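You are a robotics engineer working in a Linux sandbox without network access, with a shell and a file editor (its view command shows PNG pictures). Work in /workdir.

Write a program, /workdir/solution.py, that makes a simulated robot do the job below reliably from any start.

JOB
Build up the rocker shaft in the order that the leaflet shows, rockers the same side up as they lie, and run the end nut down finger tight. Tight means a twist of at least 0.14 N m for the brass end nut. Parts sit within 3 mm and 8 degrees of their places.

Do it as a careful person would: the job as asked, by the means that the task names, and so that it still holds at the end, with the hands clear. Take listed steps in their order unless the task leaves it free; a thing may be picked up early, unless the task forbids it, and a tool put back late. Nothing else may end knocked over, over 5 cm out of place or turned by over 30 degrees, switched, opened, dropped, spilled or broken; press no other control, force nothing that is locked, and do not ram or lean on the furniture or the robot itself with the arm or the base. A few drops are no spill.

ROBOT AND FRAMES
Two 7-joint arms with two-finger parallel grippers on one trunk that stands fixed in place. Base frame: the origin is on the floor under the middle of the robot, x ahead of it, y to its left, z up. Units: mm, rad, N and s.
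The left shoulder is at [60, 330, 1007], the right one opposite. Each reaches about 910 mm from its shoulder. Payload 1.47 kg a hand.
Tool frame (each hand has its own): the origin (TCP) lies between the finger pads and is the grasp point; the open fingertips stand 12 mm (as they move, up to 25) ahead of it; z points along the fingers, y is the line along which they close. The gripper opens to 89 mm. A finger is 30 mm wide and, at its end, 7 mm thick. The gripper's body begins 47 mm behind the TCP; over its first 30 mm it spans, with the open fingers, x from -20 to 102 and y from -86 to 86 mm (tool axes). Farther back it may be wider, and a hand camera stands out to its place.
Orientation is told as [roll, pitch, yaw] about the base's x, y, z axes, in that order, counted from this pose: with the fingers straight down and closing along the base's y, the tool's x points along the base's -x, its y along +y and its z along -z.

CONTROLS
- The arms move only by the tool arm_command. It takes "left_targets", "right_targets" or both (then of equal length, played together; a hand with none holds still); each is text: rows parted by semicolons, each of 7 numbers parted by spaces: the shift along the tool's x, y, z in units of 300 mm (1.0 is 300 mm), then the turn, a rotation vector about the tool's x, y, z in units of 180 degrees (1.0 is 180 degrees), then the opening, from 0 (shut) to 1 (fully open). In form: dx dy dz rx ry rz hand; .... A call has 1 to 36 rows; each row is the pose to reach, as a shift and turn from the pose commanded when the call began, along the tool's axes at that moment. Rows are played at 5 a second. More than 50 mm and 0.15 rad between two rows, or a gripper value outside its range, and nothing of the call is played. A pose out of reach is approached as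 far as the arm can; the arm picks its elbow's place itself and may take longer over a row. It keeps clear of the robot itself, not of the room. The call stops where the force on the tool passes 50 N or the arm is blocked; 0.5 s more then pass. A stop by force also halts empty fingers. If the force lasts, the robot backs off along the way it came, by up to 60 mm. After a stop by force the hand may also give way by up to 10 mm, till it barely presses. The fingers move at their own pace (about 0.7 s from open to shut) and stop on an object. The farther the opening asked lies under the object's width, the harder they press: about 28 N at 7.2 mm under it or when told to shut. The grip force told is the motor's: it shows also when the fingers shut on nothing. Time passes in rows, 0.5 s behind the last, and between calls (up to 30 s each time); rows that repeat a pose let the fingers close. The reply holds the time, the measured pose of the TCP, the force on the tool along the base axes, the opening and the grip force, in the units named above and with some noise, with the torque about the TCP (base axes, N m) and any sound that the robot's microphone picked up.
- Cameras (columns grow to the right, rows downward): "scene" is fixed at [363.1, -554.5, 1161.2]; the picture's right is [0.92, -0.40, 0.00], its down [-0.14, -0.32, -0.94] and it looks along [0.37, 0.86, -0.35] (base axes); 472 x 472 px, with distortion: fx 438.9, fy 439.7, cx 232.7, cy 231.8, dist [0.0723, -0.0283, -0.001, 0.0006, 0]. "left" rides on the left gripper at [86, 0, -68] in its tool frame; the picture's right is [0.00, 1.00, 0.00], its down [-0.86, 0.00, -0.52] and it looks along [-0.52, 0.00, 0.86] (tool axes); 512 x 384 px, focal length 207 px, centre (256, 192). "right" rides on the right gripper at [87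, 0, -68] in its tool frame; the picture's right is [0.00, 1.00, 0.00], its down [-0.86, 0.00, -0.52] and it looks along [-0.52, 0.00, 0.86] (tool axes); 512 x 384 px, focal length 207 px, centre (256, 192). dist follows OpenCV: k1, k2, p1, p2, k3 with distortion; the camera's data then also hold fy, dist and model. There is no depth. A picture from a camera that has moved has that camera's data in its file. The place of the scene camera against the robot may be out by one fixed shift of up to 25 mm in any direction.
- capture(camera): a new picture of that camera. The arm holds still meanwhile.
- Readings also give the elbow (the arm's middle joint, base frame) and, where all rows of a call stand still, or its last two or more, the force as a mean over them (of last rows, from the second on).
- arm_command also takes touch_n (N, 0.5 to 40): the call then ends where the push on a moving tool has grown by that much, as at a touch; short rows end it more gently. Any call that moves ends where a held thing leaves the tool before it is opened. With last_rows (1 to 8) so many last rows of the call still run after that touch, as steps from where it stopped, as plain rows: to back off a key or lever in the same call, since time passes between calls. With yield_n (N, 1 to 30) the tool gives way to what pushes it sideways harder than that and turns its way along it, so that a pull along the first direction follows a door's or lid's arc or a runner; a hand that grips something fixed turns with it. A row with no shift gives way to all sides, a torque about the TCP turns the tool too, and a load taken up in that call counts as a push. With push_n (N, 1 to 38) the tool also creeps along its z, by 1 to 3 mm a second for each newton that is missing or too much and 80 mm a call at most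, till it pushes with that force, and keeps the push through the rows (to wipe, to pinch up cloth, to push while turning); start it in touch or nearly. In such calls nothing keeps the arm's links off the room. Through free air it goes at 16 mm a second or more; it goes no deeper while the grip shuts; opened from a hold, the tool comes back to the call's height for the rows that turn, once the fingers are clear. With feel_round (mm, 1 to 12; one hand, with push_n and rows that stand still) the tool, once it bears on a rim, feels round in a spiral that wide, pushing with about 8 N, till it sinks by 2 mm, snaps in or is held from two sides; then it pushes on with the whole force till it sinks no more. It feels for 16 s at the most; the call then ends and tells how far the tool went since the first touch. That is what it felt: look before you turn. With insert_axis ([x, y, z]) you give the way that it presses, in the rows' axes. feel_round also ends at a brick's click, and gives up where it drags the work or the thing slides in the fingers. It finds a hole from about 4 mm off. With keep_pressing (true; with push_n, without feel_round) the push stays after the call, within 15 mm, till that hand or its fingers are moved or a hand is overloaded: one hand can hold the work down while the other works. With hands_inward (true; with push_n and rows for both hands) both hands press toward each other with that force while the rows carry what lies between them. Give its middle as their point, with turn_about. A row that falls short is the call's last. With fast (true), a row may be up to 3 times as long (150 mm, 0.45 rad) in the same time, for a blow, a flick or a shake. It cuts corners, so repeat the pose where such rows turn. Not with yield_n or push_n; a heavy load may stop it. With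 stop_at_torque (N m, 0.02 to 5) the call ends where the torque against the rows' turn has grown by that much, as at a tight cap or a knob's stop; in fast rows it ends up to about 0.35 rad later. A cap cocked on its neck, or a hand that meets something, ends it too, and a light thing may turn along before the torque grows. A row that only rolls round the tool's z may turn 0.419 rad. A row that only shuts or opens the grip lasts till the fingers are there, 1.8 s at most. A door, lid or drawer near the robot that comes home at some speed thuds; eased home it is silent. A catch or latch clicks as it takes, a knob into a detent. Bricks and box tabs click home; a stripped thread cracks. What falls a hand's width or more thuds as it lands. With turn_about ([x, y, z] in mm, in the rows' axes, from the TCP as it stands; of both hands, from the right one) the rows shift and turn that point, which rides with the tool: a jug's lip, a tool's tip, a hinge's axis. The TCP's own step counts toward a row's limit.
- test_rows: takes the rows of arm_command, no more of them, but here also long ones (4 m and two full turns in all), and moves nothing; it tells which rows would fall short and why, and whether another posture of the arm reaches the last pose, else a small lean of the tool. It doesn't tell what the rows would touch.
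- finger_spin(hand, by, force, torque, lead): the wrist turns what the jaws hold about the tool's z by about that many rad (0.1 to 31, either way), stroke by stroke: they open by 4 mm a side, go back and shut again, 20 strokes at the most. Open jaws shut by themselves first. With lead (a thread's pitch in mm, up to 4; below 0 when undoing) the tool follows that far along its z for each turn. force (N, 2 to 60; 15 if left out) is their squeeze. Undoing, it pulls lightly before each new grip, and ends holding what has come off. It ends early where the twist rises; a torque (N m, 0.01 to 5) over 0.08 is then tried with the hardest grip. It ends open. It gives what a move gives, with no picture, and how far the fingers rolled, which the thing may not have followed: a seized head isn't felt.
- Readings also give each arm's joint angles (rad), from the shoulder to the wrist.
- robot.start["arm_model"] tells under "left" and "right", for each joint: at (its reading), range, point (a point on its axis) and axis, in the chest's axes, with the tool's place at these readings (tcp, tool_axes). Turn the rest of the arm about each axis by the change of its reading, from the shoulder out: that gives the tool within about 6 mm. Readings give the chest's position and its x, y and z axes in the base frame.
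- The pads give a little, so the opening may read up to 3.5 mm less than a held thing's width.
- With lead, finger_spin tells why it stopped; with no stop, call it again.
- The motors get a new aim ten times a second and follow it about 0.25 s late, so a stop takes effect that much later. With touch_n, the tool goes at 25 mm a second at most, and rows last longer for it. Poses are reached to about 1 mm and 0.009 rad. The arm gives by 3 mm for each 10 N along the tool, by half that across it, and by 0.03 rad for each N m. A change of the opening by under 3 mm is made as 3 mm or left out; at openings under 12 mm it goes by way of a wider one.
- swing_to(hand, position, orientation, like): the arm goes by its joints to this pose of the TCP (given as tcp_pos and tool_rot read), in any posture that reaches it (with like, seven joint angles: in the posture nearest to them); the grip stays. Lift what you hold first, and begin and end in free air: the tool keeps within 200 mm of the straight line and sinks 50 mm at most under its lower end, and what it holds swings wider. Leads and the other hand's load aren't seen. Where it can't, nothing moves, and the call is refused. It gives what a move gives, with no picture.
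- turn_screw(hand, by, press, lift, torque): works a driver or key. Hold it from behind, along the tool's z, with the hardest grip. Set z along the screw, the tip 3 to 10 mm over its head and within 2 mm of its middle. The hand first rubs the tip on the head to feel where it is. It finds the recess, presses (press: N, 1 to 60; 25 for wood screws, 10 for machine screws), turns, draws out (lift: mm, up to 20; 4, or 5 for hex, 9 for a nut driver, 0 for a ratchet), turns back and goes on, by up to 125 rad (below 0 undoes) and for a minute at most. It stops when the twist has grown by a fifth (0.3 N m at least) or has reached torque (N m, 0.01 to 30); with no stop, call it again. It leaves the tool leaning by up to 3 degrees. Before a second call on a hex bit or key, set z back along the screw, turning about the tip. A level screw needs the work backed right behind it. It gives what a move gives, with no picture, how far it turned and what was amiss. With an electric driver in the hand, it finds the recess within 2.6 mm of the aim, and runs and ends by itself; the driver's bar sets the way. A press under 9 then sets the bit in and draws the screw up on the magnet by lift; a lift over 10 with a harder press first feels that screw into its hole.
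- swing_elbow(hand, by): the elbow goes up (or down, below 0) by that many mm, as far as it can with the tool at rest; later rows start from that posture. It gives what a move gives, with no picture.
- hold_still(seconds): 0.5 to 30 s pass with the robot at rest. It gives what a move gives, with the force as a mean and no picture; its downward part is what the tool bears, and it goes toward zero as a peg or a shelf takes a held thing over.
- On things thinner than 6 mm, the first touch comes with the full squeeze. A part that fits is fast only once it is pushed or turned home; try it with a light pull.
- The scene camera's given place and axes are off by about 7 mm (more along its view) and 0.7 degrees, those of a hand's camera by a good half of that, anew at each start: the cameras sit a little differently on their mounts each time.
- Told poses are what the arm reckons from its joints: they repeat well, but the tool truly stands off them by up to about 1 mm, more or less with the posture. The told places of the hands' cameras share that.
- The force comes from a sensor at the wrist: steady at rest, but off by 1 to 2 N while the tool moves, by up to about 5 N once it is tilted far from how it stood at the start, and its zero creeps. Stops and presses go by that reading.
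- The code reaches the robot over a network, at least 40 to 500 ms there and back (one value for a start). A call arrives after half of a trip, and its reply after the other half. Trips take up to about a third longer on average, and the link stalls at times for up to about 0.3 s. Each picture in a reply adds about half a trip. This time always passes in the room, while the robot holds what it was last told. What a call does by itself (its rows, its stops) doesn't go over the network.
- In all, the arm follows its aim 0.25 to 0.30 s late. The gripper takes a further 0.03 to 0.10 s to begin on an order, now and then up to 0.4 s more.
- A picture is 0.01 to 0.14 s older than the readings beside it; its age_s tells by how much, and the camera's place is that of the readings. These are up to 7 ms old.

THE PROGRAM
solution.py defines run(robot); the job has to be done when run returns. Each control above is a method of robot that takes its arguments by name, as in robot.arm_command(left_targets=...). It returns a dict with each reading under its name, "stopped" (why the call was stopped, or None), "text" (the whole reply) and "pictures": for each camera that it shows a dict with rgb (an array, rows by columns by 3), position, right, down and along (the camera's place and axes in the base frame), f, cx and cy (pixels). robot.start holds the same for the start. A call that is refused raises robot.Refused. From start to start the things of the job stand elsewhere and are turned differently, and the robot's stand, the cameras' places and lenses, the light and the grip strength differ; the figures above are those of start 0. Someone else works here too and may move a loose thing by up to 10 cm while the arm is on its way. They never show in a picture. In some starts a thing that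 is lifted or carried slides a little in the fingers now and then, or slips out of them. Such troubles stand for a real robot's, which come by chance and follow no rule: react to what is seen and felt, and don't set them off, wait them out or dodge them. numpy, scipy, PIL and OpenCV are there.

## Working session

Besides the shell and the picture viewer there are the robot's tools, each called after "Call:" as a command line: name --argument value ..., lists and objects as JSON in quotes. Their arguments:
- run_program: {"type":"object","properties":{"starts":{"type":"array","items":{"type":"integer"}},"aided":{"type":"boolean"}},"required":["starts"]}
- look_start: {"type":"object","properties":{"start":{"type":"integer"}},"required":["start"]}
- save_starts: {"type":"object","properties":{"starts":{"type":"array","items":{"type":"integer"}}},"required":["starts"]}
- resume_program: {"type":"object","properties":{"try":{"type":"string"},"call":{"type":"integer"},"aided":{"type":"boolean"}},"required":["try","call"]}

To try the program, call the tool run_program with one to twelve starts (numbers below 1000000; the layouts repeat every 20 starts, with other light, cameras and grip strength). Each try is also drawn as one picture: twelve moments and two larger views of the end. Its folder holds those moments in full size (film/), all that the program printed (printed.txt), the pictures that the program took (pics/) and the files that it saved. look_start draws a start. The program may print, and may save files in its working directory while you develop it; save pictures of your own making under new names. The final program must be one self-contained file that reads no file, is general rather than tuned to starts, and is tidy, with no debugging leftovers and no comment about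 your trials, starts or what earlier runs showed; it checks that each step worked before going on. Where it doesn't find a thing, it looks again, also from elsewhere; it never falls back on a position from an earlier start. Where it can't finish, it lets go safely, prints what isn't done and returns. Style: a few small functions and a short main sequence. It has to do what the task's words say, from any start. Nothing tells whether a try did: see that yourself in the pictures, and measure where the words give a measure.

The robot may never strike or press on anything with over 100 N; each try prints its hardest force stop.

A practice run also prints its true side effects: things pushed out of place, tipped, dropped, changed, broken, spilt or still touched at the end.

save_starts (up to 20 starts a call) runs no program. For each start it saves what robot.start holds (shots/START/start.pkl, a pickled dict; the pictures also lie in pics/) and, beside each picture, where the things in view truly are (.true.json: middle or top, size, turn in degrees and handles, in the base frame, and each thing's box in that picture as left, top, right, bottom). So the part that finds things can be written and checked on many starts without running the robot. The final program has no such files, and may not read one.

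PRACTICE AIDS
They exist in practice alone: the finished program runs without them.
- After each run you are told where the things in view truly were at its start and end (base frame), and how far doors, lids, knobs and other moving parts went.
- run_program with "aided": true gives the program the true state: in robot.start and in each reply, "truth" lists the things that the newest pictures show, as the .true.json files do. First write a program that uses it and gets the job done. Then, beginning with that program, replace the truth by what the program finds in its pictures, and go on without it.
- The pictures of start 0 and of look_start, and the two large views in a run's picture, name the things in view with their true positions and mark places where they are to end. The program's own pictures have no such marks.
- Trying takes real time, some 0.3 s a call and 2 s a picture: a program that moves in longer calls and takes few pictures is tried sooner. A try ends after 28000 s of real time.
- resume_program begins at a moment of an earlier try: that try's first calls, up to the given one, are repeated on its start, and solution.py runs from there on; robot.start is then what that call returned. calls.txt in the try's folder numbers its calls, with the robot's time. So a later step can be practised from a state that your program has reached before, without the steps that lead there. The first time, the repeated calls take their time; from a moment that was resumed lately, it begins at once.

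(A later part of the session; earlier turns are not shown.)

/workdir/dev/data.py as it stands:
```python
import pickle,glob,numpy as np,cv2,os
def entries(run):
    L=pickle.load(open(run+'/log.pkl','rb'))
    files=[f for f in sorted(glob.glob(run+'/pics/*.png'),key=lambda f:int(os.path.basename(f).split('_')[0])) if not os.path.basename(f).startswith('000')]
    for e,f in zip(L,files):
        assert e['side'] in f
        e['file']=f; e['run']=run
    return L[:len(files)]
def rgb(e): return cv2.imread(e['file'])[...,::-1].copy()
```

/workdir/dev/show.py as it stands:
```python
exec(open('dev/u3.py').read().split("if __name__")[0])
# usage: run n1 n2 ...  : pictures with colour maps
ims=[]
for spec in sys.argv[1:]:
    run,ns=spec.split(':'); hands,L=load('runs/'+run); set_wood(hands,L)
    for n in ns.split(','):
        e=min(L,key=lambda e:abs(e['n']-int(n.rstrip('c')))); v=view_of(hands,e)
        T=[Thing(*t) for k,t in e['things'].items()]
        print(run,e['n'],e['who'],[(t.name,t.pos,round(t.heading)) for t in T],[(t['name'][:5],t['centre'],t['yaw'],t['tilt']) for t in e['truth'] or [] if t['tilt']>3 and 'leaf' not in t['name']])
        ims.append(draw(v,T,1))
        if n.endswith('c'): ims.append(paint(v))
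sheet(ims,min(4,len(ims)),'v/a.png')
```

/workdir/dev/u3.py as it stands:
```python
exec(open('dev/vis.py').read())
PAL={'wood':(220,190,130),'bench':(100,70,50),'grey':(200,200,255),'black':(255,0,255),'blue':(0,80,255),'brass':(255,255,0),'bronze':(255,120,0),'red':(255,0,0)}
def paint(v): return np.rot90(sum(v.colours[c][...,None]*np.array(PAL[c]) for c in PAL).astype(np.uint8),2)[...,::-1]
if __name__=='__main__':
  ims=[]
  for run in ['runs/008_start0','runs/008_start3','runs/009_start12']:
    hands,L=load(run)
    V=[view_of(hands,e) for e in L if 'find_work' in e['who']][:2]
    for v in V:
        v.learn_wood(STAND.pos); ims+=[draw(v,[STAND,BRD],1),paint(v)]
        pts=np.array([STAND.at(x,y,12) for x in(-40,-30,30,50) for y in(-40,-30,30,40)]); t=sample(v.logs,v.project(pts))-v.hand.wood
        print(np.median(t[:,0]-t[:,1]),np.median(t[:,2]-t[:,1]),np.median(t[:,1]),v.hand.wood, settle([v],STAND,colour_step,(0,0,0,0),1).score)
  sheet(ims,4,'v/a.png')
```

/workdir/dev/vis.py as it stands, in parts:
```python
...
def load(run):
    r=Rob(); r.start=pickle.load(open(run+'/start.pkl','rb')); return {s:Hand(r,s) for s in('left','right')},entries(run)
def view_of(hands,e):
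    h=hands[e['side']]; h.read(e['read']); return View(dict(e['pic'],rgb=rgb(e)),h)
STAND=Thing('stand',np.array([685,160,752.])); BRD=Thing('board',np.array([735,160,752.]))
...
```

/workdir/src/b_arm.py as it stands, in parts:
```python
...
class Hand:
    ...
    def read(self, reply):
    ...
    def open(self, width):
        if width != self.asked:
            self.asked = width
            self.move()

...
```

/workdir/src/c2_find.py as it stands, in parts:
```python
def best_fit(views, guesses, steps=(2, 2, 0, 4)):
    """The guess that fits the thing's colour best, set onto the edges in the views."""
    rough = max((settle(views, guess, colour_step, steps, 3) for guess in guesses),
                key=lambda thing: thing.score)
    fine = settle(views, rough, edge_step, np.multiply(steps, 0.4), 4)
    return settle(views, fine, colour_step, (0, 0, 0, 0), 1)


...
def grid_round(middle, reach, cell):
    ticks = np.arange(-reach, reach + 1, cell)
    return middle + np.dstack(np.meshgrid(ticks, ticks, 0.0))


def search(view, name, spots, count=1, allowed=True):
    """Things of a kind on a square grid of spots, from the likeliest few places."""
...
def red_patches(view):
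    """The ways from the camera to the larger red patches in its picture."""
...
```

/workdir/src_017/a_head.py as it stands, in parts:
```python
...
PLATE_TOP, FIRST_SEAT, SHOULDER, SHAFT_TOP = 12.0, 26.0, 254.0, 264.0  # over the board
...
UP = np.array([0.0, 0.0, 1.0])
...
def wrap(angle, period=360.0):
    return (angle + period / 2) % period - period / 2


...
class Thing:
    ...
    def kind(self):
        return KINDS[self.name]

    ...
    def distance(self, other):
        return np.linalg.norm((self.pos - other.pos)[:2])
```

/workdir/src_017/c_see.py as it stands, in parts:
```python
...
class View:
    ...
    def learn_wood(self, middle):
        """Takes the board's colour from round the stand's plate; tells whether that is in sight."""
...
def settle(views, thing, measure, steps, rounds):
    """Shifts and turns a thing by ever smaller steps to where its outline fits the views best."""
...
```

View /workdir/v/a.png

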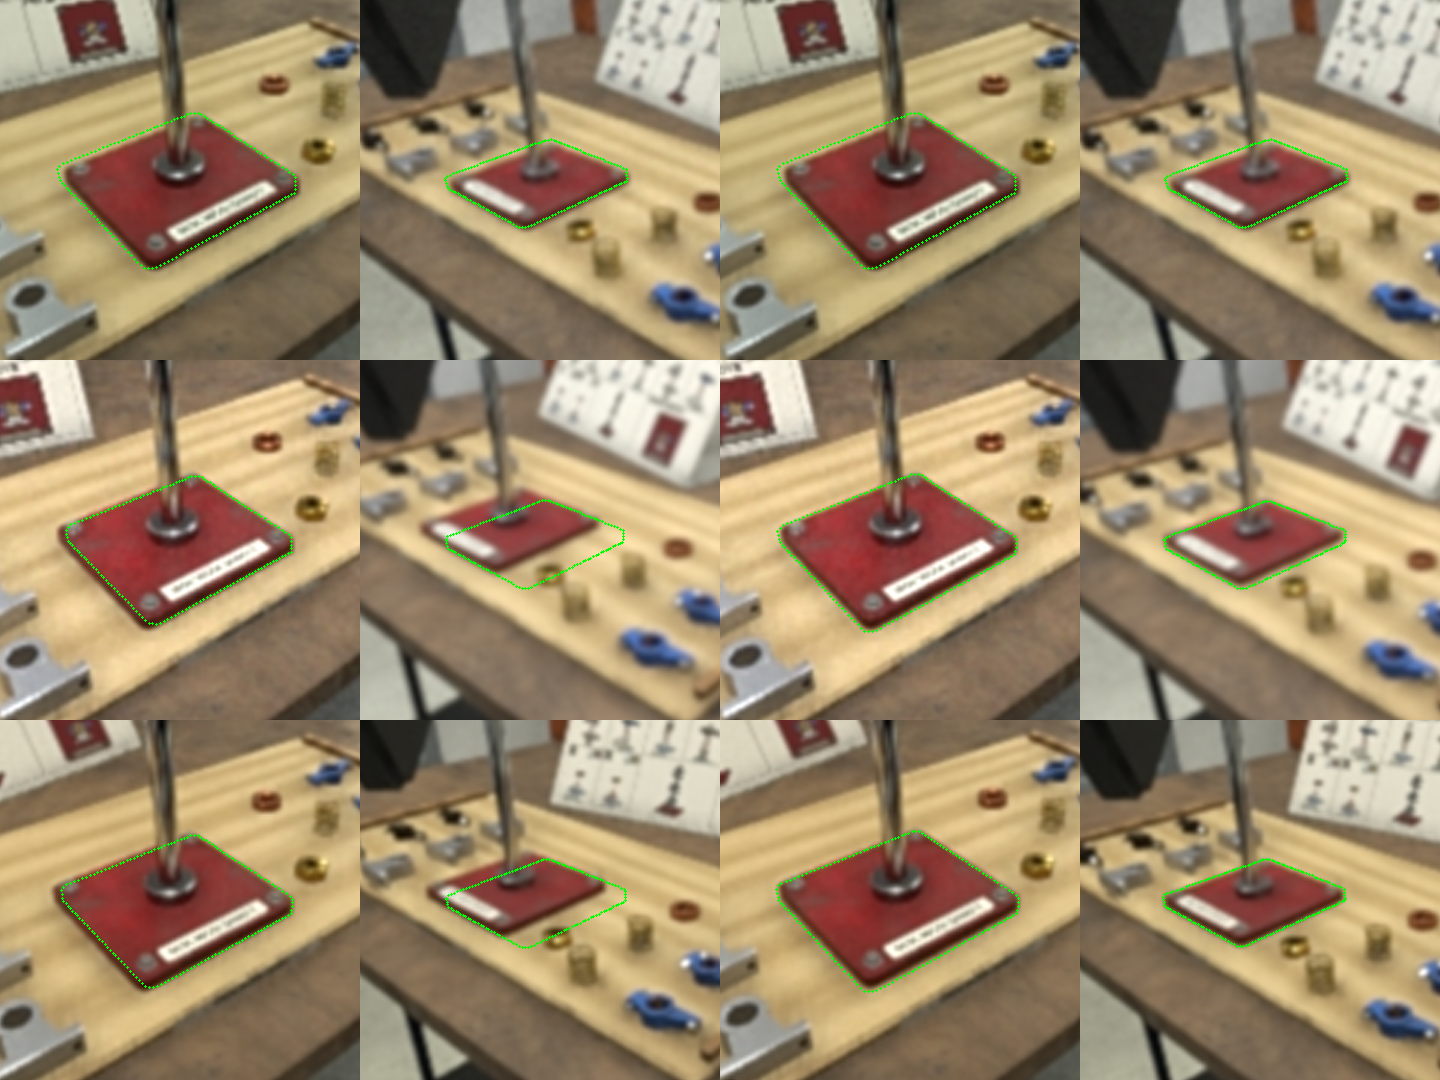

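```bash
cd /workdir; cat > dev/v3.py <<'E'
exec(open('dev/vis.py').read())
for run in sorted(sum((glob.glob(a) for a in sys.argv[1:]),[])):
    hands,L=load(run)
    E=[e for e in L if 'find_work' in e['who']]
    views=[view_of(hands,e) for e in E[:2]]; out=[]
    for rays in product(*map(red_patches, views)):
        ranges = np.linalg.lstsq(np.c_[rays[0], -rays[1]], views[1].eye - views[0].eye, rcond=None)[0]
        a, b = (view.eye + ray * length for view, ray, length in zip(views, rays, ranges))
        pos = (a + b) / 2 - PLATE_TOP * UP
        if np.linalg.norm(pos-STAND.pos)<90: out.append((np.round(pos-STAND.pos).tolist(),round(np.linalg.norm(a-b))))
    for v in views: v.learn_wood(STAND.pos)
    f=best_fit(views,[STAND],(2,2,2,1))
    print(run[-11:],[len(red_patches(v)) for v in views],out,f.pos-STAND.pos,['%.2f'%settle([v],f,colour_step,(0,0,0,0),1).score for v in views],np.exp(views[0].hand.wood).round(),np.exp(views[1].hand.wood).round())
E
python dev/v3.py 'runs/019*' 'runs/017*' 'runs/013*'
```

```text
013_start12 [7, 4] [([-0.0, 3.0, -14.0], 1), ([43.0, 33.0, 45.0], 155)] [ 5.7 -3.  -5.1] ['0.42', '0.29'] [223. 183. 124.] [210. 172. 116.]
013_start14 [7, 6] [([3.0, 2.0, -12.0], 9), ([20.0, -11.0, 58.0], 125)] [ 2.8 -1.5 -0.7] ['0.43', '0.31'] [130. 110.  82.] [157. 131.  96.]
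013_start15 [5, 6] [([6.0, 10.0, -15.0], 7), ([42.0, 35.0, 47.0], 156)] [ 3.5 -3.5 -2.4] ['0.39', '0.31'] [156. 146. 107.] [154. 132.  95.]
013_start16 [3, 4] [([6.0, 1.0, -17.0], 9)] [ 0.1 -7.6 -3.1] ['0.38', '0.42'] [181. 162. 126.] [218. 190. 142.]
013_start17 [4, 5] [([-1.0, 3.0, -16.0], 1)] [ 4.  -3.  -5.1] ['0.46', '0.33'] [198. 176. 132.] [194. 163. 119.]
/013_start3 [4, 4] [([-4.0, 3.0, -15.0], 1)] [-1.5 -1.  -1.3] ['0.35', '0.41'] [166. 152. 112.] [157. 133.  90.]
/017_start0 [4, 6] [([1.0, 3.0, -12.0], 8)] [ 2.5 -1.  -2.7] ['0.41', '0.30'] [154. 135. 100.] [164. 141. 103.]
/017_start1 [5, 5] [([9.0, -5.0, -21.0], 11), ([44.0, 7.0, 46.0], 141)] [ 2.  -4.  -4.9] ['0.43', '0.32'] [151. 137.  97.] [161. 144. 106.]
/017_start2 [3, 5] [([0.0, 4.0, -13.0], 2)] [-1.5 -0.4  1.6] ['0.39', '0.44'] [195. 181. 141.] [163. 137. 100.]
/017_start4 [5, 5] [([-0.0, 5.0, -13.0], 8)] [-2.1  2.7  0.8] ['0.38', '0.43'] [153. 130.  96.] [139. 117.  88.]
/017_start5 [4, 6] [([-3.0, 2.0, -13.0], 2)] [ 2.5 -4.  -4.6] ['0.40', '0.32'] [235. 206. 154.] [226. 197. 142.]
/017_start6 [5, 4] [([1.0, 2.0, -13.0], 4)] [ 1.5 -0.8  0.3] ['0.45', '0.42'] [221. 195. 150.] [181. 155. 116.]
019_start12 [6, 4] [([-0.0, 2.0, -14.0], 1), ([44.0, 33.0, 45.0], 155)] [ 4.  -2.5 -2.6] ['0.40', '0.30'] [223. 184. 125.] [211. 173. 116.]
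019_start16 [4, 4] [([5.0, 1.0, -16.0], 9)] [-0.2 -7.4 -3. ] ['0.38', '0.43'] [180. 163. 125.] [219. 191. 142.]
019_start18 [7, 3] [([-5.0, 3.0, -11.0], 1), ([44.0, 42.0, 39.0], 146)] [ 1.  -2.7 -1.9] ['0.42', '0.30'] [212. 176. 120.] [147. 123.  85.]
019_start19 [4, 5] [([-1.0, 2.0, -10.0], 0), ([28.0, 11.0, 63.0], 155)] [-0.8 -1.5  3.1] ['0.34', '0.45'] [166. 148. 108.] [177. 158. 115.]
019_start20 [6, 4] [([-2.0, 3.0, -12.0], 7)] [-3.   1.   1.6] ['0.38', '0.42'] [195. 168. 126.] [181. 152. 109.]
019_start21 [7, 4] [([-1.0, 3.0, -14.0], 3), ([28.0, 14.0, 52.0], 148)] [ 0.5 -1.6 -1.6] ['0.36', '0.36'] [202. 168. 116.] [174. 154. 113.]
019_start22 [3, 5] [([-4.0, 4.0, -12.0], 1)] [-1.5 -0.2  1.4] ['0.37', '0.39'] [169. 149. 111.] [171. 142. 101.]
019_start24 [7, 6] [([8.0, 1.0, -20.0], 4)] [ 4.8 -0.1 -3.7] ['0.46', '0.20'] [168. 147. 106.] [154. 137. 101.]
019_start25 [5, 4] [([1.0, 2.0, -14.0], 5)] [ 4.1 -2.  -2.4] ['0.40', '0.35'] [207. 174. 124.] [206. 174. 124.]
019_start26 [6, 4] [([8.0, -1.0, -14.0], 10)] [ 3.  -1.7 -1.7] ['0.45', '0.28'] [173. 151. 112.] [174. 152. 113.]
019_start27 [6, 5] [([4.0, 1.0, -15.0], 4), ([35.0, 11.0, 58.0], 156)] [ 4.  -3.5 -2.4] ['0.43', '0.28'] [161. 138.  97.] [161. 140.  99.]
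/019_start3 [4, 4] [([-3.0, 3.0, -16.0], 1)] [-1.5 -1.  -1.2] ['0.35', '0.40'] [166. 153. 112.] [157. 133.  89.]
```

```bash
cd /workdir; cat > dev/v4.py <<'E'
exec(open('dev/vis.py').read())
for run in sorted(sum((glob.glob(a) for a in sys.argv[1:]),[])):
    hands,L=load(run)
    for e in L[:2]: view_of(hands,e).learn_wood(STAND.pos)
    out={}
    for e in L:
        k='survey' if 'survey' in e['who'] else 'gate' if 'bring_over' in e['who'] else None
        if not k: continue
        v=view_of(hands,e); f=search(v,'stand',grid_round(STAND.pos,200,4))
        out.setdefault(k+e['side'][0],[]).append((f[0].distance(STAND),abs(wrap(f[0].heading,90)),f[0].score,e['n']) if f else (0,0,0,e['n']))
    print(run[-11:],' '.join('%s n%d miss%d d%.0f/%.0f(#%d) h%.1f |'%(k,len(a),(np.array(a)[:,2]==0).sum(),np.median(np.array(a)[:,0]),max(a)[0],max(a)[3],np.array(a)[:,1].max()) for k,a in sorted(out.items())))
E
python dev/v4.py 'runs/019*'; sed -n '/#8[5-9] \|#9[0-9] /p' runs/019_start12/printed.txt | cut -c1-150
```

```text
019_start12 gatel n5 miss0 d2/3(#53) h0.4 | gater n4 miss0 d1/1(#208) h0.2 | surveyl n17 miss0 d1/15(#300) h1.0 | surveyr n16 miss0 d1/13(#94) h0.2 |
019_start16 gatel n7 miss0 d6/7(#122) h0.4 | gater n6 miss0 d4/6(#283) h1.0 | surveyl n8 miss0 d5/6(#220) h0.4 | surveyr n9 miss0 d5/5(#63) h0.2 |
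019_start18 gatel n7 miss0 d2/8(#52) h0.4 | gater n6 miss0 d3/3(#92) h0.2 | surveyl n7 miss0 d2/9(#207) h0.2 | surveyr n9 miss0 d3/3(#83) h0.2 |
019_start19 gatel n7 miss0 d3/4(#53) h0.4 | gater n6 miss0 d3/3(#250) h0.6 | surveyl n7 miss0 d3/4(#19) h0.2 | surveyr n8 miss0 d1/1(#241) h0.6 |
019_start20 gatel n7 miss0 d2/5(#133) h0.4 | gater n6 miss0 d3/3(#92) h0.2 | surveyl n7 miss0 d3/3(#103) h0.2 | surveyr n8 miss0 d3/3(#23) h0.2 |
019_start21 gatel n7 miss0 d2/3(#126) h0.6 | gater n6 miss0 d3/5(#86) h0.4 | surveyl n8 miss0 d3/3(#117) h0.4 | surveyr n8 miss0 d4/5(#23) h0.8 |
019_start22 gatel n7 miss0 d1/2(#292) h0.4 | gater n6 miss0 d2/2(#172) h0.6 | surveyl n7 miss0 d2/2(#184) h0.4 | surveyr n8 miss0 d3/3(#23) h0.4 |
019_start24 gatel n5 miss0 d2/4(#178) h0.2 | gater n4 miss0 d3/4(#219) h0.6 | surveyl n16 miss1 d2/3(#286) h0.2 | surveyr n14 miss0 d4/5(#23) h0.6 |
019_start25 gatel n7 miss0 d2/3(#149) h0.2 | gater n6 miss0 d2/2(#110) h0.4 | surveyl n7 miss1 d1/2(#121) h0.4 | surveyr n8 miss0 d1/2(#294) h0.2 |
019_start26 surveyl n10 miss0 d1/2(#91) h0.4 | surveyr n9 miss0 d2/4(#49) h0.6 |
019_start27 surveyl n10 miss0 d2/2(#46) h0.6 | surveyr n9 miss0 d2/2(#94) h0.4 |
/019_start3 gatel n7 miss0 d2/3(#133) h0.2 | gater n6 miss0 d2/3(#247) h0.4 | surveyl n7 miss0 d1/2(#218) h0.4 | surveyr n8 miss0 d3/4(#64) h0.2 |
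   #85 t168 add_part>bring_over_shaft>travel>swing r swing p[641.5, 51.0, 1055.3] w0.0 F[-0.2, -0.4, 0.1] q[0.4, 0.4, 0.1, 1.5, 0.6, 0.8, 2.1]  
   #86 t169 add_part>empty_hands>open r arm_c p[641.5, 51.0, 1055.2] w44.8 F[-0.3, -0.3, 0.3] q[0.4, 0.4, 0.1, 1.5, 0.6, 0.8, 2.1]  
   #87 t171 add_part>fetch>survey>go>park>travel>swing r swing p[419.8, -300.4, 1037.1] w44.8 F[-0.4, 0.1, 0.3] q[-0.1, -0.7, -0.0, 2.6, 0.5, 0.9, 2.1
   #88 t174 add_part>fetch>survey>go>travel>swing l swing p[639.8, 477.9, 950.9] w62.8 F[-0.2, -0.2, 0.2] q[-0.2, 0.5, -0.1, 1.5, 0.1, 1.2, 1.2]  
   #89 t176 add_part>fetch>survey>open l arm_c p[639.8, 477.9, 950.8] w88.7 F[-0.2, -0.1, 0.3] q[-0.2, 0.5, -0.1, 1.5, 0.1, 1.2, 1.2]  
   #90 add_part>fetch>survey picture
   #91 t179 add_part>fetch>survey>go>park>travel>swing l swing p[419.3, 298.8, 1036.8] w88.7 F[-0.8, -0.7, 0.3] q[-0.1, -0.7, 0.0, 2.6, 0.5, 0.9, 2.1]
   #92 t181 add_part>fetch>survey>go>travel>swing r swing p[638.3, -161.3, 951.0] w44.8 F[-0.2, 0.4, 0.2] q[0.3, 0.4, -0.0, 1.5, 0.1, 1.2, 1.8]  
   #93 t183 add_part>fetch>survey>open r arm_c p[638.1, -161.4, 950.9] w88.7 F[-0.2, 0.1, 0.0] q[0.3, 0.4, -0.0, 1.5, 0.1, 1.2, 1.8]  
   #94 add_part>fetch>survey picture
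   #95 t186 add_part>fetch>take_aim>look_down_on>go>travel>swing r swing p[640.8, 65.0, 1055.8] w88.7 F[-0.3, -0.2, 0.0] q[0.4, 0.4, 0.1, 1.5, 0.6, 0.
   #96 t188 add_part>fetch>take_aim>look_down_on>open r arm_c p[640.5, 66.5, 1055.6] w48.1 F[-0.6, -0.2, 0.2] q[0.4, 0.4, 0.1, 1.5, 0.6, 0.8, 2.1]  
   #97 t190 add_part>fetch>take_aim>look_down_on r arm_c p[681.6, 168.5, 933.1] w48.1 F[-0.7, -0.3, -0.4] q[0.6, 0.9, 0.1, 1.1, 0.5, 0.6, 2.2]  
   #98 add_part>fetch>take_aim>look_down_on picture
   #99 t192 add_part>fetch>take_aim>back_off r arm_c p[644.3, 75.7, 933.1] w48.1 F[-0.4, -0.3, 0.3] q[0.4, 0.5, 0.2, 1.6, 0.7, 0.5, 1.9]  
```

```bash
cd /workdir; cat > dev/v5.py <<'E'
# truth timeline of stacked parts' yaw
exec(open('dev/vis.py').read())
for run in sorted(sum((glob.glob(a) for a in sys.argv[1:]),[])):
    prev={}; out=[]
    for e in entries(run):
        for t in e['truth'] or []:
            if t['name'][:3] in('bla','blu','all') and np.hypot(t['centre'][0]-685,t['centre'][1]-160)<14 and t['centre'][2]<1000:
                k=round(t['centre'][2]/6); k=min(prev,key=lambda z:abs(z-t['centre'][2])) if any(abs(z-t['centre'][2])<4 for z in prev) else t['centre'][2]
                y=t['yaw']+90
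                if k in prev and abs(prev[k]-y)>=2: out.append('%s@%d %d>%d #%d %s'%(t['name'][:3],k,prev[k],y,e['n'],e['who'].split('>')[-1]))
                elif k not in prev and abs(y)>=3: out.append('%s@%d first %d #%d'%(t['name'][:3],k,y,e['n']))
                prev[k]=y
    print(run[-11:],out)
E
python dev/v5.py 'runs/019*' 'runs/013*' 'runs/009*'; sed -n '/#26[6-9] \|#27[0-9] \|#28[0-1] /p' runs/019_start3/printed.txt | cut -c1-190
```

```text
009_start10 []
009_start11 []
009_start12 []
009_start13 []
/009_start6 []
/009_start7 []
/009_start8 ['bla@786 first -3 #34', 'blu@986 first -3 #247', 'bla@868 0>-2 #305 nut_test', 'all@886 0>-3 #305 nut_test', 'blu@986 -3>-5 #305 nut_test', 'all@968 -1>-4 #305 nut_test', 'bla@950 -1>-6 #305 nut_test', 'blu@822 -2>-4 #305 nut_test']
/009_start9 []
013_start12 ['bla@786 first -3 #41']
013_start14 ['bla@868 first -6 #135']
013_start15 []
013_start16 ['bla@868 first -6 #125']
013_start17 ['all@968 1>-3 #272 inspect']
/013_start3 []
019_start12 ['bla@950 first -3 #255', 'bla@950 -3>-1 #269 inspect']
019_start16 ['bla@868 first -4 #129']
019_start18 []
019_start19 ['all@968 1>-1 #307 inspect']
019_start20 ['bla@868 first -4 #120']
019_start21 []
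019_start22 []
019_start24 []
019_start25 ['bla@786 first -19 #39', 'bla@786 -19>-2 #53 inspect']
019_start26 []
019_start27 []
/019_start3 ['blu@986 -1>7 #271 inspect']
   #266 add_part>bring_over_shaft picture
   #267 t471 add_part>bring_over_shaft r arm_c p[680.6, 152.5, 1054.6] w30.8 F[-0.6, 1.1, -0.3] q[0.6, 0.7, 0.0, 1.1, 0.4, 0.8, 2.5]  
   #268 t474 add_part>slide_on>sink r arm_c p[680.8, 153.0, 1023.0] w30.8 F[-0.8, 1.3, 0.5] q[0.6, 0.7, 0.0, 1.1, 0.4, 0.7, 2.5]  
   #269 t475 add_part>inspect>open r arm_c p[680.8, 153.0, 1022.9] w45.2 F[-0.9, 1.2, 0.6] q[0.6, 0.7, 0.0, 1.1, 0.4, 0.7, 2.5]  
   #270 t476 add_part>inspect r arm_c p[680.8, 152.5, 1112.5] w45.2 F[-0.7, 1.0, -0.4] q[0.6, 0.7, 0.0, 0.8, 0.3, 0.9, 2.6]  
   #271 add_part>inspect picture
   #272 t478 add_part>inspect>back_off r arm_c p[630.7, 65.9, 1113.0] w45.2 F[-0.7, 1.9, 0.3] q[0.5, 0.3, 0.0, 1.5, 0.5, 0.8, 2.4]  
   #273 t480 add_part>fetch>survey>go>travel>swing r swing p[664.5, -83.7, 998.5] w45.2 F[-0.5, 0.9, 0.4] q[0.4, 0.6, -0.0, 1.1, 0.1, 1.4, 1.9]  
   #274 t481 add_part>fetch>survey>open r arm_c p[664.3, -82.6, 999.0] w88.8 F[-0.8, 1.1, 0.3] q[0.4, 0.7, -0.0, 1.0, 0.1, 1.4, 1.9]  
   #275 add_part>fetch>survey picture
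   #276 t486 add_part>fetch>take_aim>look_down_on>go>park>travel>swing r swing p[419.5, -300.3, 1036.9] w88.8 F[-1.2, 1.1, 0.3] q[-0.1, -0.7, -0.0, 2.6, 0.5, 0.9, 2.1]  
   #277 t488 add_part>fetch>take_aim>look_down_on>go>travel>swing l swing p[578.5, 188.0, 1051.7] w62.8 F[-0.2, -0.1, 0.4] q[0.3, 0.2, -0.0, 1.5, 0.0, 1.4, 2.4]  
   #278 t489 add_part>fetch>take_aim>look_down_on>open l arm_c p[578.5, 188.3, 1051.6] w46.0 F[-0.1, 0.0, 0.4] q[0.3, 0.2, -0.0, 1.5, 0.0, 1.4, 2.4]  
   #279 t492 add_part>fetch>take_aim>look_down_on l arm_c p[662.2, 164.7, 1106.0] w46.0 F[-0.1, 0.2, 0.5] q[0.3, 0.8, -0.0, 0.4, 0.0, 1.9, 2.4]  
   #280 add_part>fetch>take_aim>look_down_on picture
   #281 t494 add_part>fetch>take_aim>back_off l arm_c p[613.1, 251.5, 1107.0] w46.0 F[0.0, 0.0, 0.4] q[0.2, 0.3, -0.1, 1.2, 0.0, 1.6, 2.2]  
```

```bash
cd /workdir; cat > dev/v6.py <<'E'
exec(open('dev/vis.py').read())
run=sys.argv[1]; ns=eval(sys.argv[2]); names=sys.argv[3].split(',')
for e in entries(run):
    if ns[0]<=e['n']<=ns[1]:
        print(e['n'],e['who'][-25:],e['side'][0],e['read'][e['side']+'_tcp_pos'],[(t['name'][:5],[int(c) for c in t['centre']],int(t['yaw']),t['tilt']) for t in e['truth'] if t['name'][:3] in names and (len(sys.argv)<5 or t['centre'][2]>float(sys.argv[4]))])
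E
python dev/v6.py runs/019_start3 240,285 bro,blu 980;  python dev/v6.py runs/019_start3 240,262 bro; sed -n '/#25[7-9] \|#26[0-5] /p' runs/019_start3/printed.txt | cut -c1-190; grep -A1 "#25[89] .*pict" runs/019_start3/printed.txt | tail -1;  python dev/show.py 019_start3:251,266,271 > /dev/null
```

```text
241 d_part>fetch>look_closely r [762.0, -111.5, 871.4] []
247 add_part>bring_over_shaft r [640.6, 50.6, 1056.0] [('blue ', [644, 52, 1035], -92, 0)]
253 add_part>inspect r [681.5, 153.5, 1098.1] [('blue ', [686, 155, 986], -91, 0)]
257 add_part>fetch>survey r [664.3, -83.0, 998.7] [('blue ', [686, 155, 986], -91, 0)]
260 d_part>fetch>look_closely r [759.7, -16.4, 871.3] [('blue ', [686, 155, 986], -91, 0)]
266 add_part>bring_over_shaft r [625.8, 57.2, 1055.5] [('blue ', [686, 155, 986], -91, 0), ('bronz', [630, 63, 1032], -90, 0)]
271 add_part>inspect r [680.8, 152.5, 1112.5] [('blue ', [687, 155, 986], -83, 0), ('bronz', [685, 159, 999], -90, 0)]
275 add_part>fetch>survey r [664.3, -82.6, 999.0] [('blue ', [687, 155, 986], -83, 0), ('bronz', [685, 159, 999], -90, 0)]
280 tch>take_aim>look_down_on l [662.2, 164.7, 1106.0] [('blue ', [687, 155, 986], -83, 0), ('bronz', [685, 159, 999], -90, 0)]
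285 d_part>fetch>look_closely l [643.2, 43.3, 868.0] [('blue ', [687, 155, 986], -83, 0), ('bronz', [685, 159, 999], -90, 0)]
241 d_part>fetch>look_closely r [762.0, -111.5, 871.4] [('bronz', [765, -10, 757], -90, 0)]
247 add_part>bring_over_shaft r [640.6, 50.6, 1056.0] [('bronz', [765, -10, 757], -90, 0)]
253 add_part>inspect r [681.5, 153.5, 1098.1] [('bronz', [765, -10, 757], -90, 0)]
257 add_part>fetch>survey r [664.3, -83.0, 998.7] [('bronz', [765, -10, 757], -90, 0)]
260 d_part>fetch>look_closely r [759.7, -16.4, 871.3] [('bronz', [765, -10, 757], -90, 0)]
   #257 add_part>fetch>survey picture
   #258 t459 add_part>fetch>look_closely>go>travel>swing r swing p[759.8, -16.4, 871.2] w88.8 F[-0.7, 0.9, 0.6] q[0.2, 0.8, 0.2, 1.3, 0.6, 0.6, 1.9]  
   #259 t460 add_part>fetch>look_closely>open r arm_c p[759.7, -16.4, 871.3] w45.2 F[-0.9, 1.4, 0.5] q[0.2, 0.8, 0.2, 1.3, 0.6, 0.5, 1.9]  
   #260 add_part>fetch>look_closely picture
   #261 t462 add_part>fetch>pick_up>close_on r arm_c p[761.4, -15.4, 817.5] w45.2 F[-1.1, 0.8, 0.9] q[0.2, 0.9, 0.2, 1.3, 0.7, 0.5, 1.9]  
   #262 t464 add_part>fetch>pick_up>close_on r arm_c p[761.1, -15.2, 781.1] w45.2 F[-0.8, 1.1, 0.3] q[0.2, 1.0, 0.2, 1.3, 0.7, 0.4, 1.8]  
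   #263 t466 add_part>fetch>pick_up>close_on>open r arm_c p[760.9, -16.0, 781.1] w30.8 F[-1.1, 1.3, 0.3] q[0.2, 1.0, 0.2, 1.3, 0.7, 0.4, 1.8]  
   #264 t467 add_part>fetch>pick_up r arm_c p[760.6, -16.1, 870.8] w30.8 F[-0.7, 1.3, -0.2] q[0.2, 0.8, 0.2, 1.3, 0.6, 0.6, 1.9]  
   #265 t469 add_part>bring_over_shaft>travel>swing r swing p[625.8, 57.2, 1055.5] w30.8 F[-1.4, 0.7, 0.0] q[0.5, 0.3, 0.1, 1.7, 0.5, 0.6, 2.3]  
```

View /workdir/v/a.png

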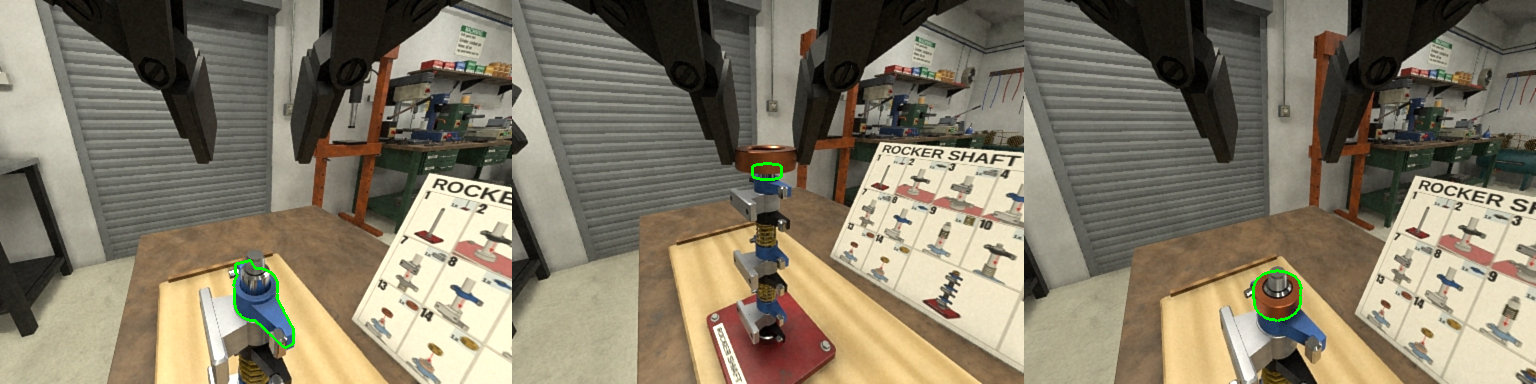

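```bash
cd /workdir; cat > dev/v7.py <<'E'
exec(open('dev/vis.py').read())
import re
rows=[]
for run in sorted(sum((glob.glob(a) for a in sys.argv[1:]),[])):
    L=entries(run); lines={}
    for l in open(run+'/printed.txt'):
        m=re.match(r'   #(\d+) t\S+ (\S+) . \S+ p(\[.*?\]) w(\S+) F(\[.*?\])',l)
        if m: lines[int(m[1])]=(m[2],np.array(eval(m[3])),float(m[4]),np.array(eval(m[5])),'stopped' in l)
    for g,e in zip(L,L[1:]):
        if 'bring_over' in g['who'] and 'inspect' in e['who']:
            seat=Thing(*e['things']['seat'])
            if seat.name=='nut': continue
            on=lambda e,z:[t for t in e['truth'] if abs(t['foot_top_z'][1]-z)<4 and np.hypot(t['centre'][0]-685,t['centre'][1]-160)<14]
            a,b=on(g,seat.pos[2]),on(e,seat.pos[2]); me=on(e,seat.pos[2]+seat.kind.height); held=[t for t in g['truth'] if t['centre'][2]>1015]
            ns=[n for n in range(g['n'],e['n']) if n in lines]; op=[n for n in ns if 'open' in lines[n][0]][0]
            if not me or not held: continue
            rows.append((run[-11:],seat.name[:5],int(seat.pos[2]),b[0]['yaw']-a[0]['yaw'] if a and b else 0,wrap(me[0]['yaw']-held[0]['yaw']),lines[op-1][3]-lines[op][3],held[0]['foot_top_z'][0]+lines[op-1][1][2]-g['read'][g['side']+'_tcp_pos'][2]-me[0]['foot_top_z'][0],lines[op-1][4]))
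for r in rows:
    if abs(r[3])>=2 or (abs(r[4])>=4 and r[1] not in('sprin','colla')): print(*r)
F=np.array([r[5] for r in rows]); print(len(rows),'Fz',np.percentile(F[:,2],[0,10,50,90,100]),'Fxy',np.percentile(np.hypot(*F[:,:2].T),[50,90,100]),'gap',np.percentile([r[6] for r in rows],[0,10,50,90,100]))
for lo,hi in((-9,-.5),(-.5,0),(0,.5),(.5,1.5),(1.5,30)):
    R=[r for r in rows if lo<=r[5][2]<hi]; print(lo,hi,len(R),'below',np.mean([abs(r[3]) for r in R]).round(2),'own',np.mean([abs(r[4]) for r in R if r[1] not in('sprin','colla')]).round(2))
E
python dev/v7.py 'runs/019*' 'runs/013*' 'runs/009*' 'runs/012*' 2>&1 | tail -30
```

```text
013_start14 black 859 0.0 -6.0 [-0.2  0.1 -0.7] 0.20000000000004547 False
013_start16 black 859 0.0 -4.0 [ 2.4 -0.6  0.4] 1.2999999999999545 False
013_start17 blue  976 -4.0 0.0 [0.3 1.  0.9] -0.7000000000000455 True
019_start16 black 858 0.0 -4.0 [ 1.4 -2.3  0.2] -0.8000000000001819 False
019_start20 black 860 0.0 -4.0 [-1.4 -2.7 -0.2] 2.2000000000000455 False
019_start25 black 777 0 -19.0 [ 1.3 -0.3  0.4] 206.9000000000001 True
/019_start3 colla 993 8.0 0.0 [ 0.1  0.1 -0.1] 0.5 False
172 Fz [-1.6 -1.  -0.3  0.6 15.6] Fxy [0.36 3.13 7.11] gap [ -1.6   -0.2    0.7    1.89 206.9 ]
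-9 -0.5 74 below 0.03 own 0.58
-0.5 0 40 below 0.2 own 1.05
0 0.5 35 below 0.0 own 1.68
0.5 1.5 19 below 0.21 own 0.5
1.5 30 4 below 0.25 own 0.33
```

```bash
cd /workdir; sed -n '/#20[2-9] \|#21[0-9] \|#22[0-9] \|FOUND ped/p' runs/019_start19/printed.txt | cut -c1-170 | tail -34; sed -n '/#31[4-9] \|#320 /p' runs/019_start12/printed.txt | cut -c1-230; python dev/v6.py runs/019_start12 300,330 all
```

```text
FOUND pedestal [630.81084706 304.47990325 751.85217285] -1.6000000000000056 0.6632333397865295 -90 40.0 14 (0.0, 0.0)
FOUND pedestal [710.61084706 304.17990325 751.85217285] 1.6000000000000116 0.6973145008087158 -90 40.0 14 (0.0, 0.0)
   #202 add_part>inspect picture
   #203 t422 add_part>inspect>back_off l arm_c p[646.4, 254.6, 1061.2] w41.6 F[-0.5, -0.3, -0.1] q[-0.1, 0.2, 0.0, 1.7, 0.7, 1.1, 1.6]  
   #204 t424 add_part>fetch>survey>go>travel>swing l swing p[658.7, 392.4, 999.4] w41.6 F[0.0, -0.4, -0.2] q[-0.1, 0.5, -0.1, 1.3, 0.1, 1.4, 1.4]  
   #205 t426 add_part>fetch>survey>open l arm_c p[658.6, 392.3, 999.5] w88.8 F[-0.4, -0.2, -0.1] q[-0.1, 0.5, -0.1, 1.3, 0.1, 1.4, 1.4]  
   #206 add_part>fetch>survey picture
   #207 t433 add_part>fetch>look_closely>go>travel>swing l swing p[781.0, 310.4, 871.8] w88.8 F[-0.8, 0.7, -0.7] q[-0.3, 0.7, 0.3, 1.7, -0.5, 0.1, -2.8]  
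   #208 t434 add_part>fetch>look_closely>open l arm_c p[781.0, 309.9, 872.0] w44.0 F[-0.7, 0.5, -0.4] q[-0.3, 0.7, 0.3, 1.7, -0.5, 0.1, -2.8]  
   #209 add_part>fetch>look_closely picture
FOUND pedestal [789.71084706 310.17990325 751.85217285] -5.199999999999989 0.612190842628479 0 40.0 14 (0.0, 0.0)
   #210 t436 add_part>fetch>pick_up>close_on l arm_c p[782.8, 310.6, 817.5] w44.0 F[-0.6, 0.4, 0.1] q[-0.2, 0.8, 0.2, 1.7, -0.7, -0.0, -2.7]  
   #211 t439 add_part>fetch>pick_up>close_on l arm_c p[782.6, 310.6, 781.8] w44.0 F[-0.4, 0.4, -0.3] q[-0.2, 0.9, 0.1, 1.7, -0.7, -0.1, -2.6]  
   #212 t440 add_part>fetch>pick_up>close_on>open l arm_c p[782.5, 310.6, 782.0] w28.8 F[-0.4, 0.2, -0.2] q[-0.2, 0.9, 0.1, 1.7, -0.7, -0.1, -2.6]  
   #213 t441 add_part>fetch>pick_up l arm_c p[782.3, 310.5, 872.7] w28.8 F[-0.7, 0.3, -1.0] q[-0.3, 0.7, 0.3, 1.7, -0.7, 0.1, -2.7]  
   #214 t444 add_part>empty_hands>lay_down>travel>swing l swing p[690.9, 301.5, 872.0] w28.8 F[-0.3, 0.2, -0.8] q[0.0, 0.4, -0.1, 2.1, -0.7, -0.1, -2.4]  
   #215 t445 add_part>empty_hands>lay_down l arm_c p[691.2, 302.6, 812.3] w28.8 F[-0.5, 0.4, -1.1] q[0.3, 0.6, -0.4, 2.1, -0.7, -0.3, -2.3]  
   #216 t448 add_part>empty_hands>lay_down l arm_c p[691.9, 301.8, 782.2] w28.8 F[-1.0, 0.6, -0.6] q[0.3, 0.7, -0.4, 2.1, -0.7, -0.4, -2.3] stopped in row 12 (left hand):
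   #217 t450 add_part>empty_hands>lay_down>let_go>open l arm_c p[691.9, 301.8, 782.2] w43.5 F[-0.7, 0.4, -0.5] q[0.3, 0.7, -0.4, 2.1, -0.7, -0.4, -2.3]  
   #218 t451 add_part>empty_hands>lay_down>let_go l arm_c p[691.6, 301.7, 871.7] w43.5 F[-0.4, 0.4, -0.5] q[0.0, 0.4, -0.1, 2.1, -0.8, -0.1, -2.4]  
   #219 t457 add_part>fetch>survey>go>travel>swing l swing p[593.7, 353.1, 991.7] w43.5 F[-0.1, -0.1, -0.1] q[0.0, 0.2, -0.1, 1.7, 0.1, 1.2, 1.4]  
   #220 t458 add_part>fetch>survey>open l arm_c p[593.6, 352.3, 991.8] w88.8 F[-0.3, -0.1, -0.3] q[0.0, 0.2, -0.1, 1.7, 0.1, 1.2, 1.4]  
   #221 add_part>fetch>survey picture
   #222 t462 add_part>fetch>look_closely>go>travel>swing l swing p[689.2, 307.6, 870.2] w88.8 F[-0.3, -0.6, -0.1] q[-0.3, 0.8, 0.2, 1.3, 0.6, 1.3, 1.1]  
   #223 t463 add_part>fetch>look_closely>open l arm_c p[689.3, 307.5, 870.4] w62.9 F[-0.4, -0.9, 0.0] q[-0.3, 0.8, 0.2, 1.3, 0.6, 1.3, 1.1]  
   #224 add_part>fetch>look_closely picture
FOUND pedestal [699.71084706 300.97990325 751.85217285] -2.7999999999999945 0.6597422957420349 -90 40.0 14 (0.0, 0.0)
   #225 t465 add_part>fetch>pick_up>close_on l arm_c p[690.5, 307.9, 815.9] w62.9 F[-0.7, -0.7, -0.3] q[-0.3, 0.9, 0.2, 1.3, 0.6, 1.2, 1.1]  
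   #226 t467 add_part>fetch>pick_up>close_on l arm_c p[690.6, 308.1, 780.4] w62.9 F[-0.1, -0.5, 0.0] q[-0.3, 0.9, 0.2, 1.3, 0.6, 1.2, 1.0]  
   #227 t469 add_part>fetch>pick_up>close_on>open l arm_c p[690.4, 308.1, 780.5] w48.9 F[0.0, -0.2, -0.1] q[-0.3, 0.9, 0.2, 1.3, 0.6, 1.2, 1.0]  
   #228 t470 add_part>fetch>pick_up l arm_c p[690.5, 308.4, 870.2] w48.9 F[-0.3, -0.7, -0.8] q[-0.3, 0.8, 0.2, 1.3, 0.6, 1.3, 1.1]  
   #229 t473 add_part>bring_over_shaft>travel>swing l swing p[676.8, 277.2, 1052.5] w48.9 F[-0.6, -0.9, -0.9] q[-0.3, 0.6, 0.2, 1.2, 0.6, 1.5, 1.4]  
   #314 t554 add_part>fetch>pick_up>close_on l arm_c p[698.9, 315.3, 815.3] w62.8 F[0.4, 0.5, 0.9] q[-0.3, 0.9, 0.1, 1.2, 0.6, 1.3, 1.0]  
   #315 t556 add_part>fetch>pick_up>close_on l arm_c p[698.7, 315.4, 779.7] w62.8 F[0.0, 1.0, 0.5] q[-0.3, 1.0, 0.1, 1.2, 0.6, 1.2, 1.0]  
   #316 t558 add_part>fetch>pick_up>close_on>open l arm_c p[698.7, 315.6, 779.9] w48.4 F[0.4, 0.8, 0.7] q[-0.3, 1.0, 0.1, 1.2, 0.6, 1.2, 1.0]  
   #317 t559 add_part>fetch>pick_up l arm_c p[699.0, 315.7, 869.9] w48.4 F[-0.2, 0.6, -0.2] q[-0.3, 0.8, 0.1, 1.2, 0.6, 1.4, 1.1]  
   #318 t561 add_part>bring_over_shaft>travel>swing l swing p[674.7, 278.3, 1057.2] w0.0 F[0.2, 0.9, 0.8] q[-0.3, 0.6, 0.1, 1.2, 0.6, 1.5, 1.4] stopped (left hand): the held thing left the tool; the commanded pose is now the measu
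   #319 t562 add_part>bring_over_shaft>travel>swing l swing p[674.9, 278.8, 1056.1] w0.0 F[0.3, 0.7, 0.7] q[-0.3, 0.6, 0.1, 1.2, 0.6, 1.5, 1.4]  ['heard: thud, thud']
   #320 t563 add_part>bring_over_shaft>travel>swing l swing p[674.8, 278.7, 1053.9] w0.0 F[-0.2, 0.9, 0.8] q[-0.3, 0.6, 0.1, 1.2, 0.6, 1.5, 1.4]  
300 add_part>fetch>survey l [640.3, 478.1, 951.0] [('alloy', [676, 160, 886], -90, 0), ('alloy', [697, 310, 762], -92, 0), ('alloy', [676, 160, 804], -90, 0)]
304 add_part>fetch>survey r [638.6, -162.0, 951.6] [('alloy', [676, 160, 886], -90, 0), ('alloy', [697, 310, 762], -92, 0), ('alloy', [676, 160, 804], -90, 0)]
309 tch>take_aim>look_down_on l [675.4, 168.9, 1075.6] [('alloy', [676, 160, 886], -90, 0), ('alloy', [697, 310, 762], -92, 0), ('alloy', [676, 160, 804], -90, 0)]
313 d_part>fetch>look_closely l [697.7, 316.9, 869.7] [('alloy', [676, 160, 886], -90, 0), ('alloy', [697, 310, 762], -92, 0), ('alloy', [676, 160, 804], -90, 0)]
324 add_part>fetch>survey l [664.9, 398.1, 999.2] [('alloy', [676, 160, 886], -90, 0), ('alloy', [64, 471, 10], 69, 0), ('alloy', [676, 160, 804], -90, 0)]
327 add_part>fetch>survey r [663.9, -81.6, 998.9] [('alloy', [676, 160, 886], -90, 0), ('alloy', [64, 471, 10], 69, 0), ('alloy', [676, 160, 804], -90, 0)]
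330 add_part>fetch>survey l [599.9, 357.5, 990.5] [('alloy', [676, 160, 886], -90, 0), ('alloy', [64, 471, 10], 69, 0), ('alloy', [676, 160, 804], -90, 0)]
```

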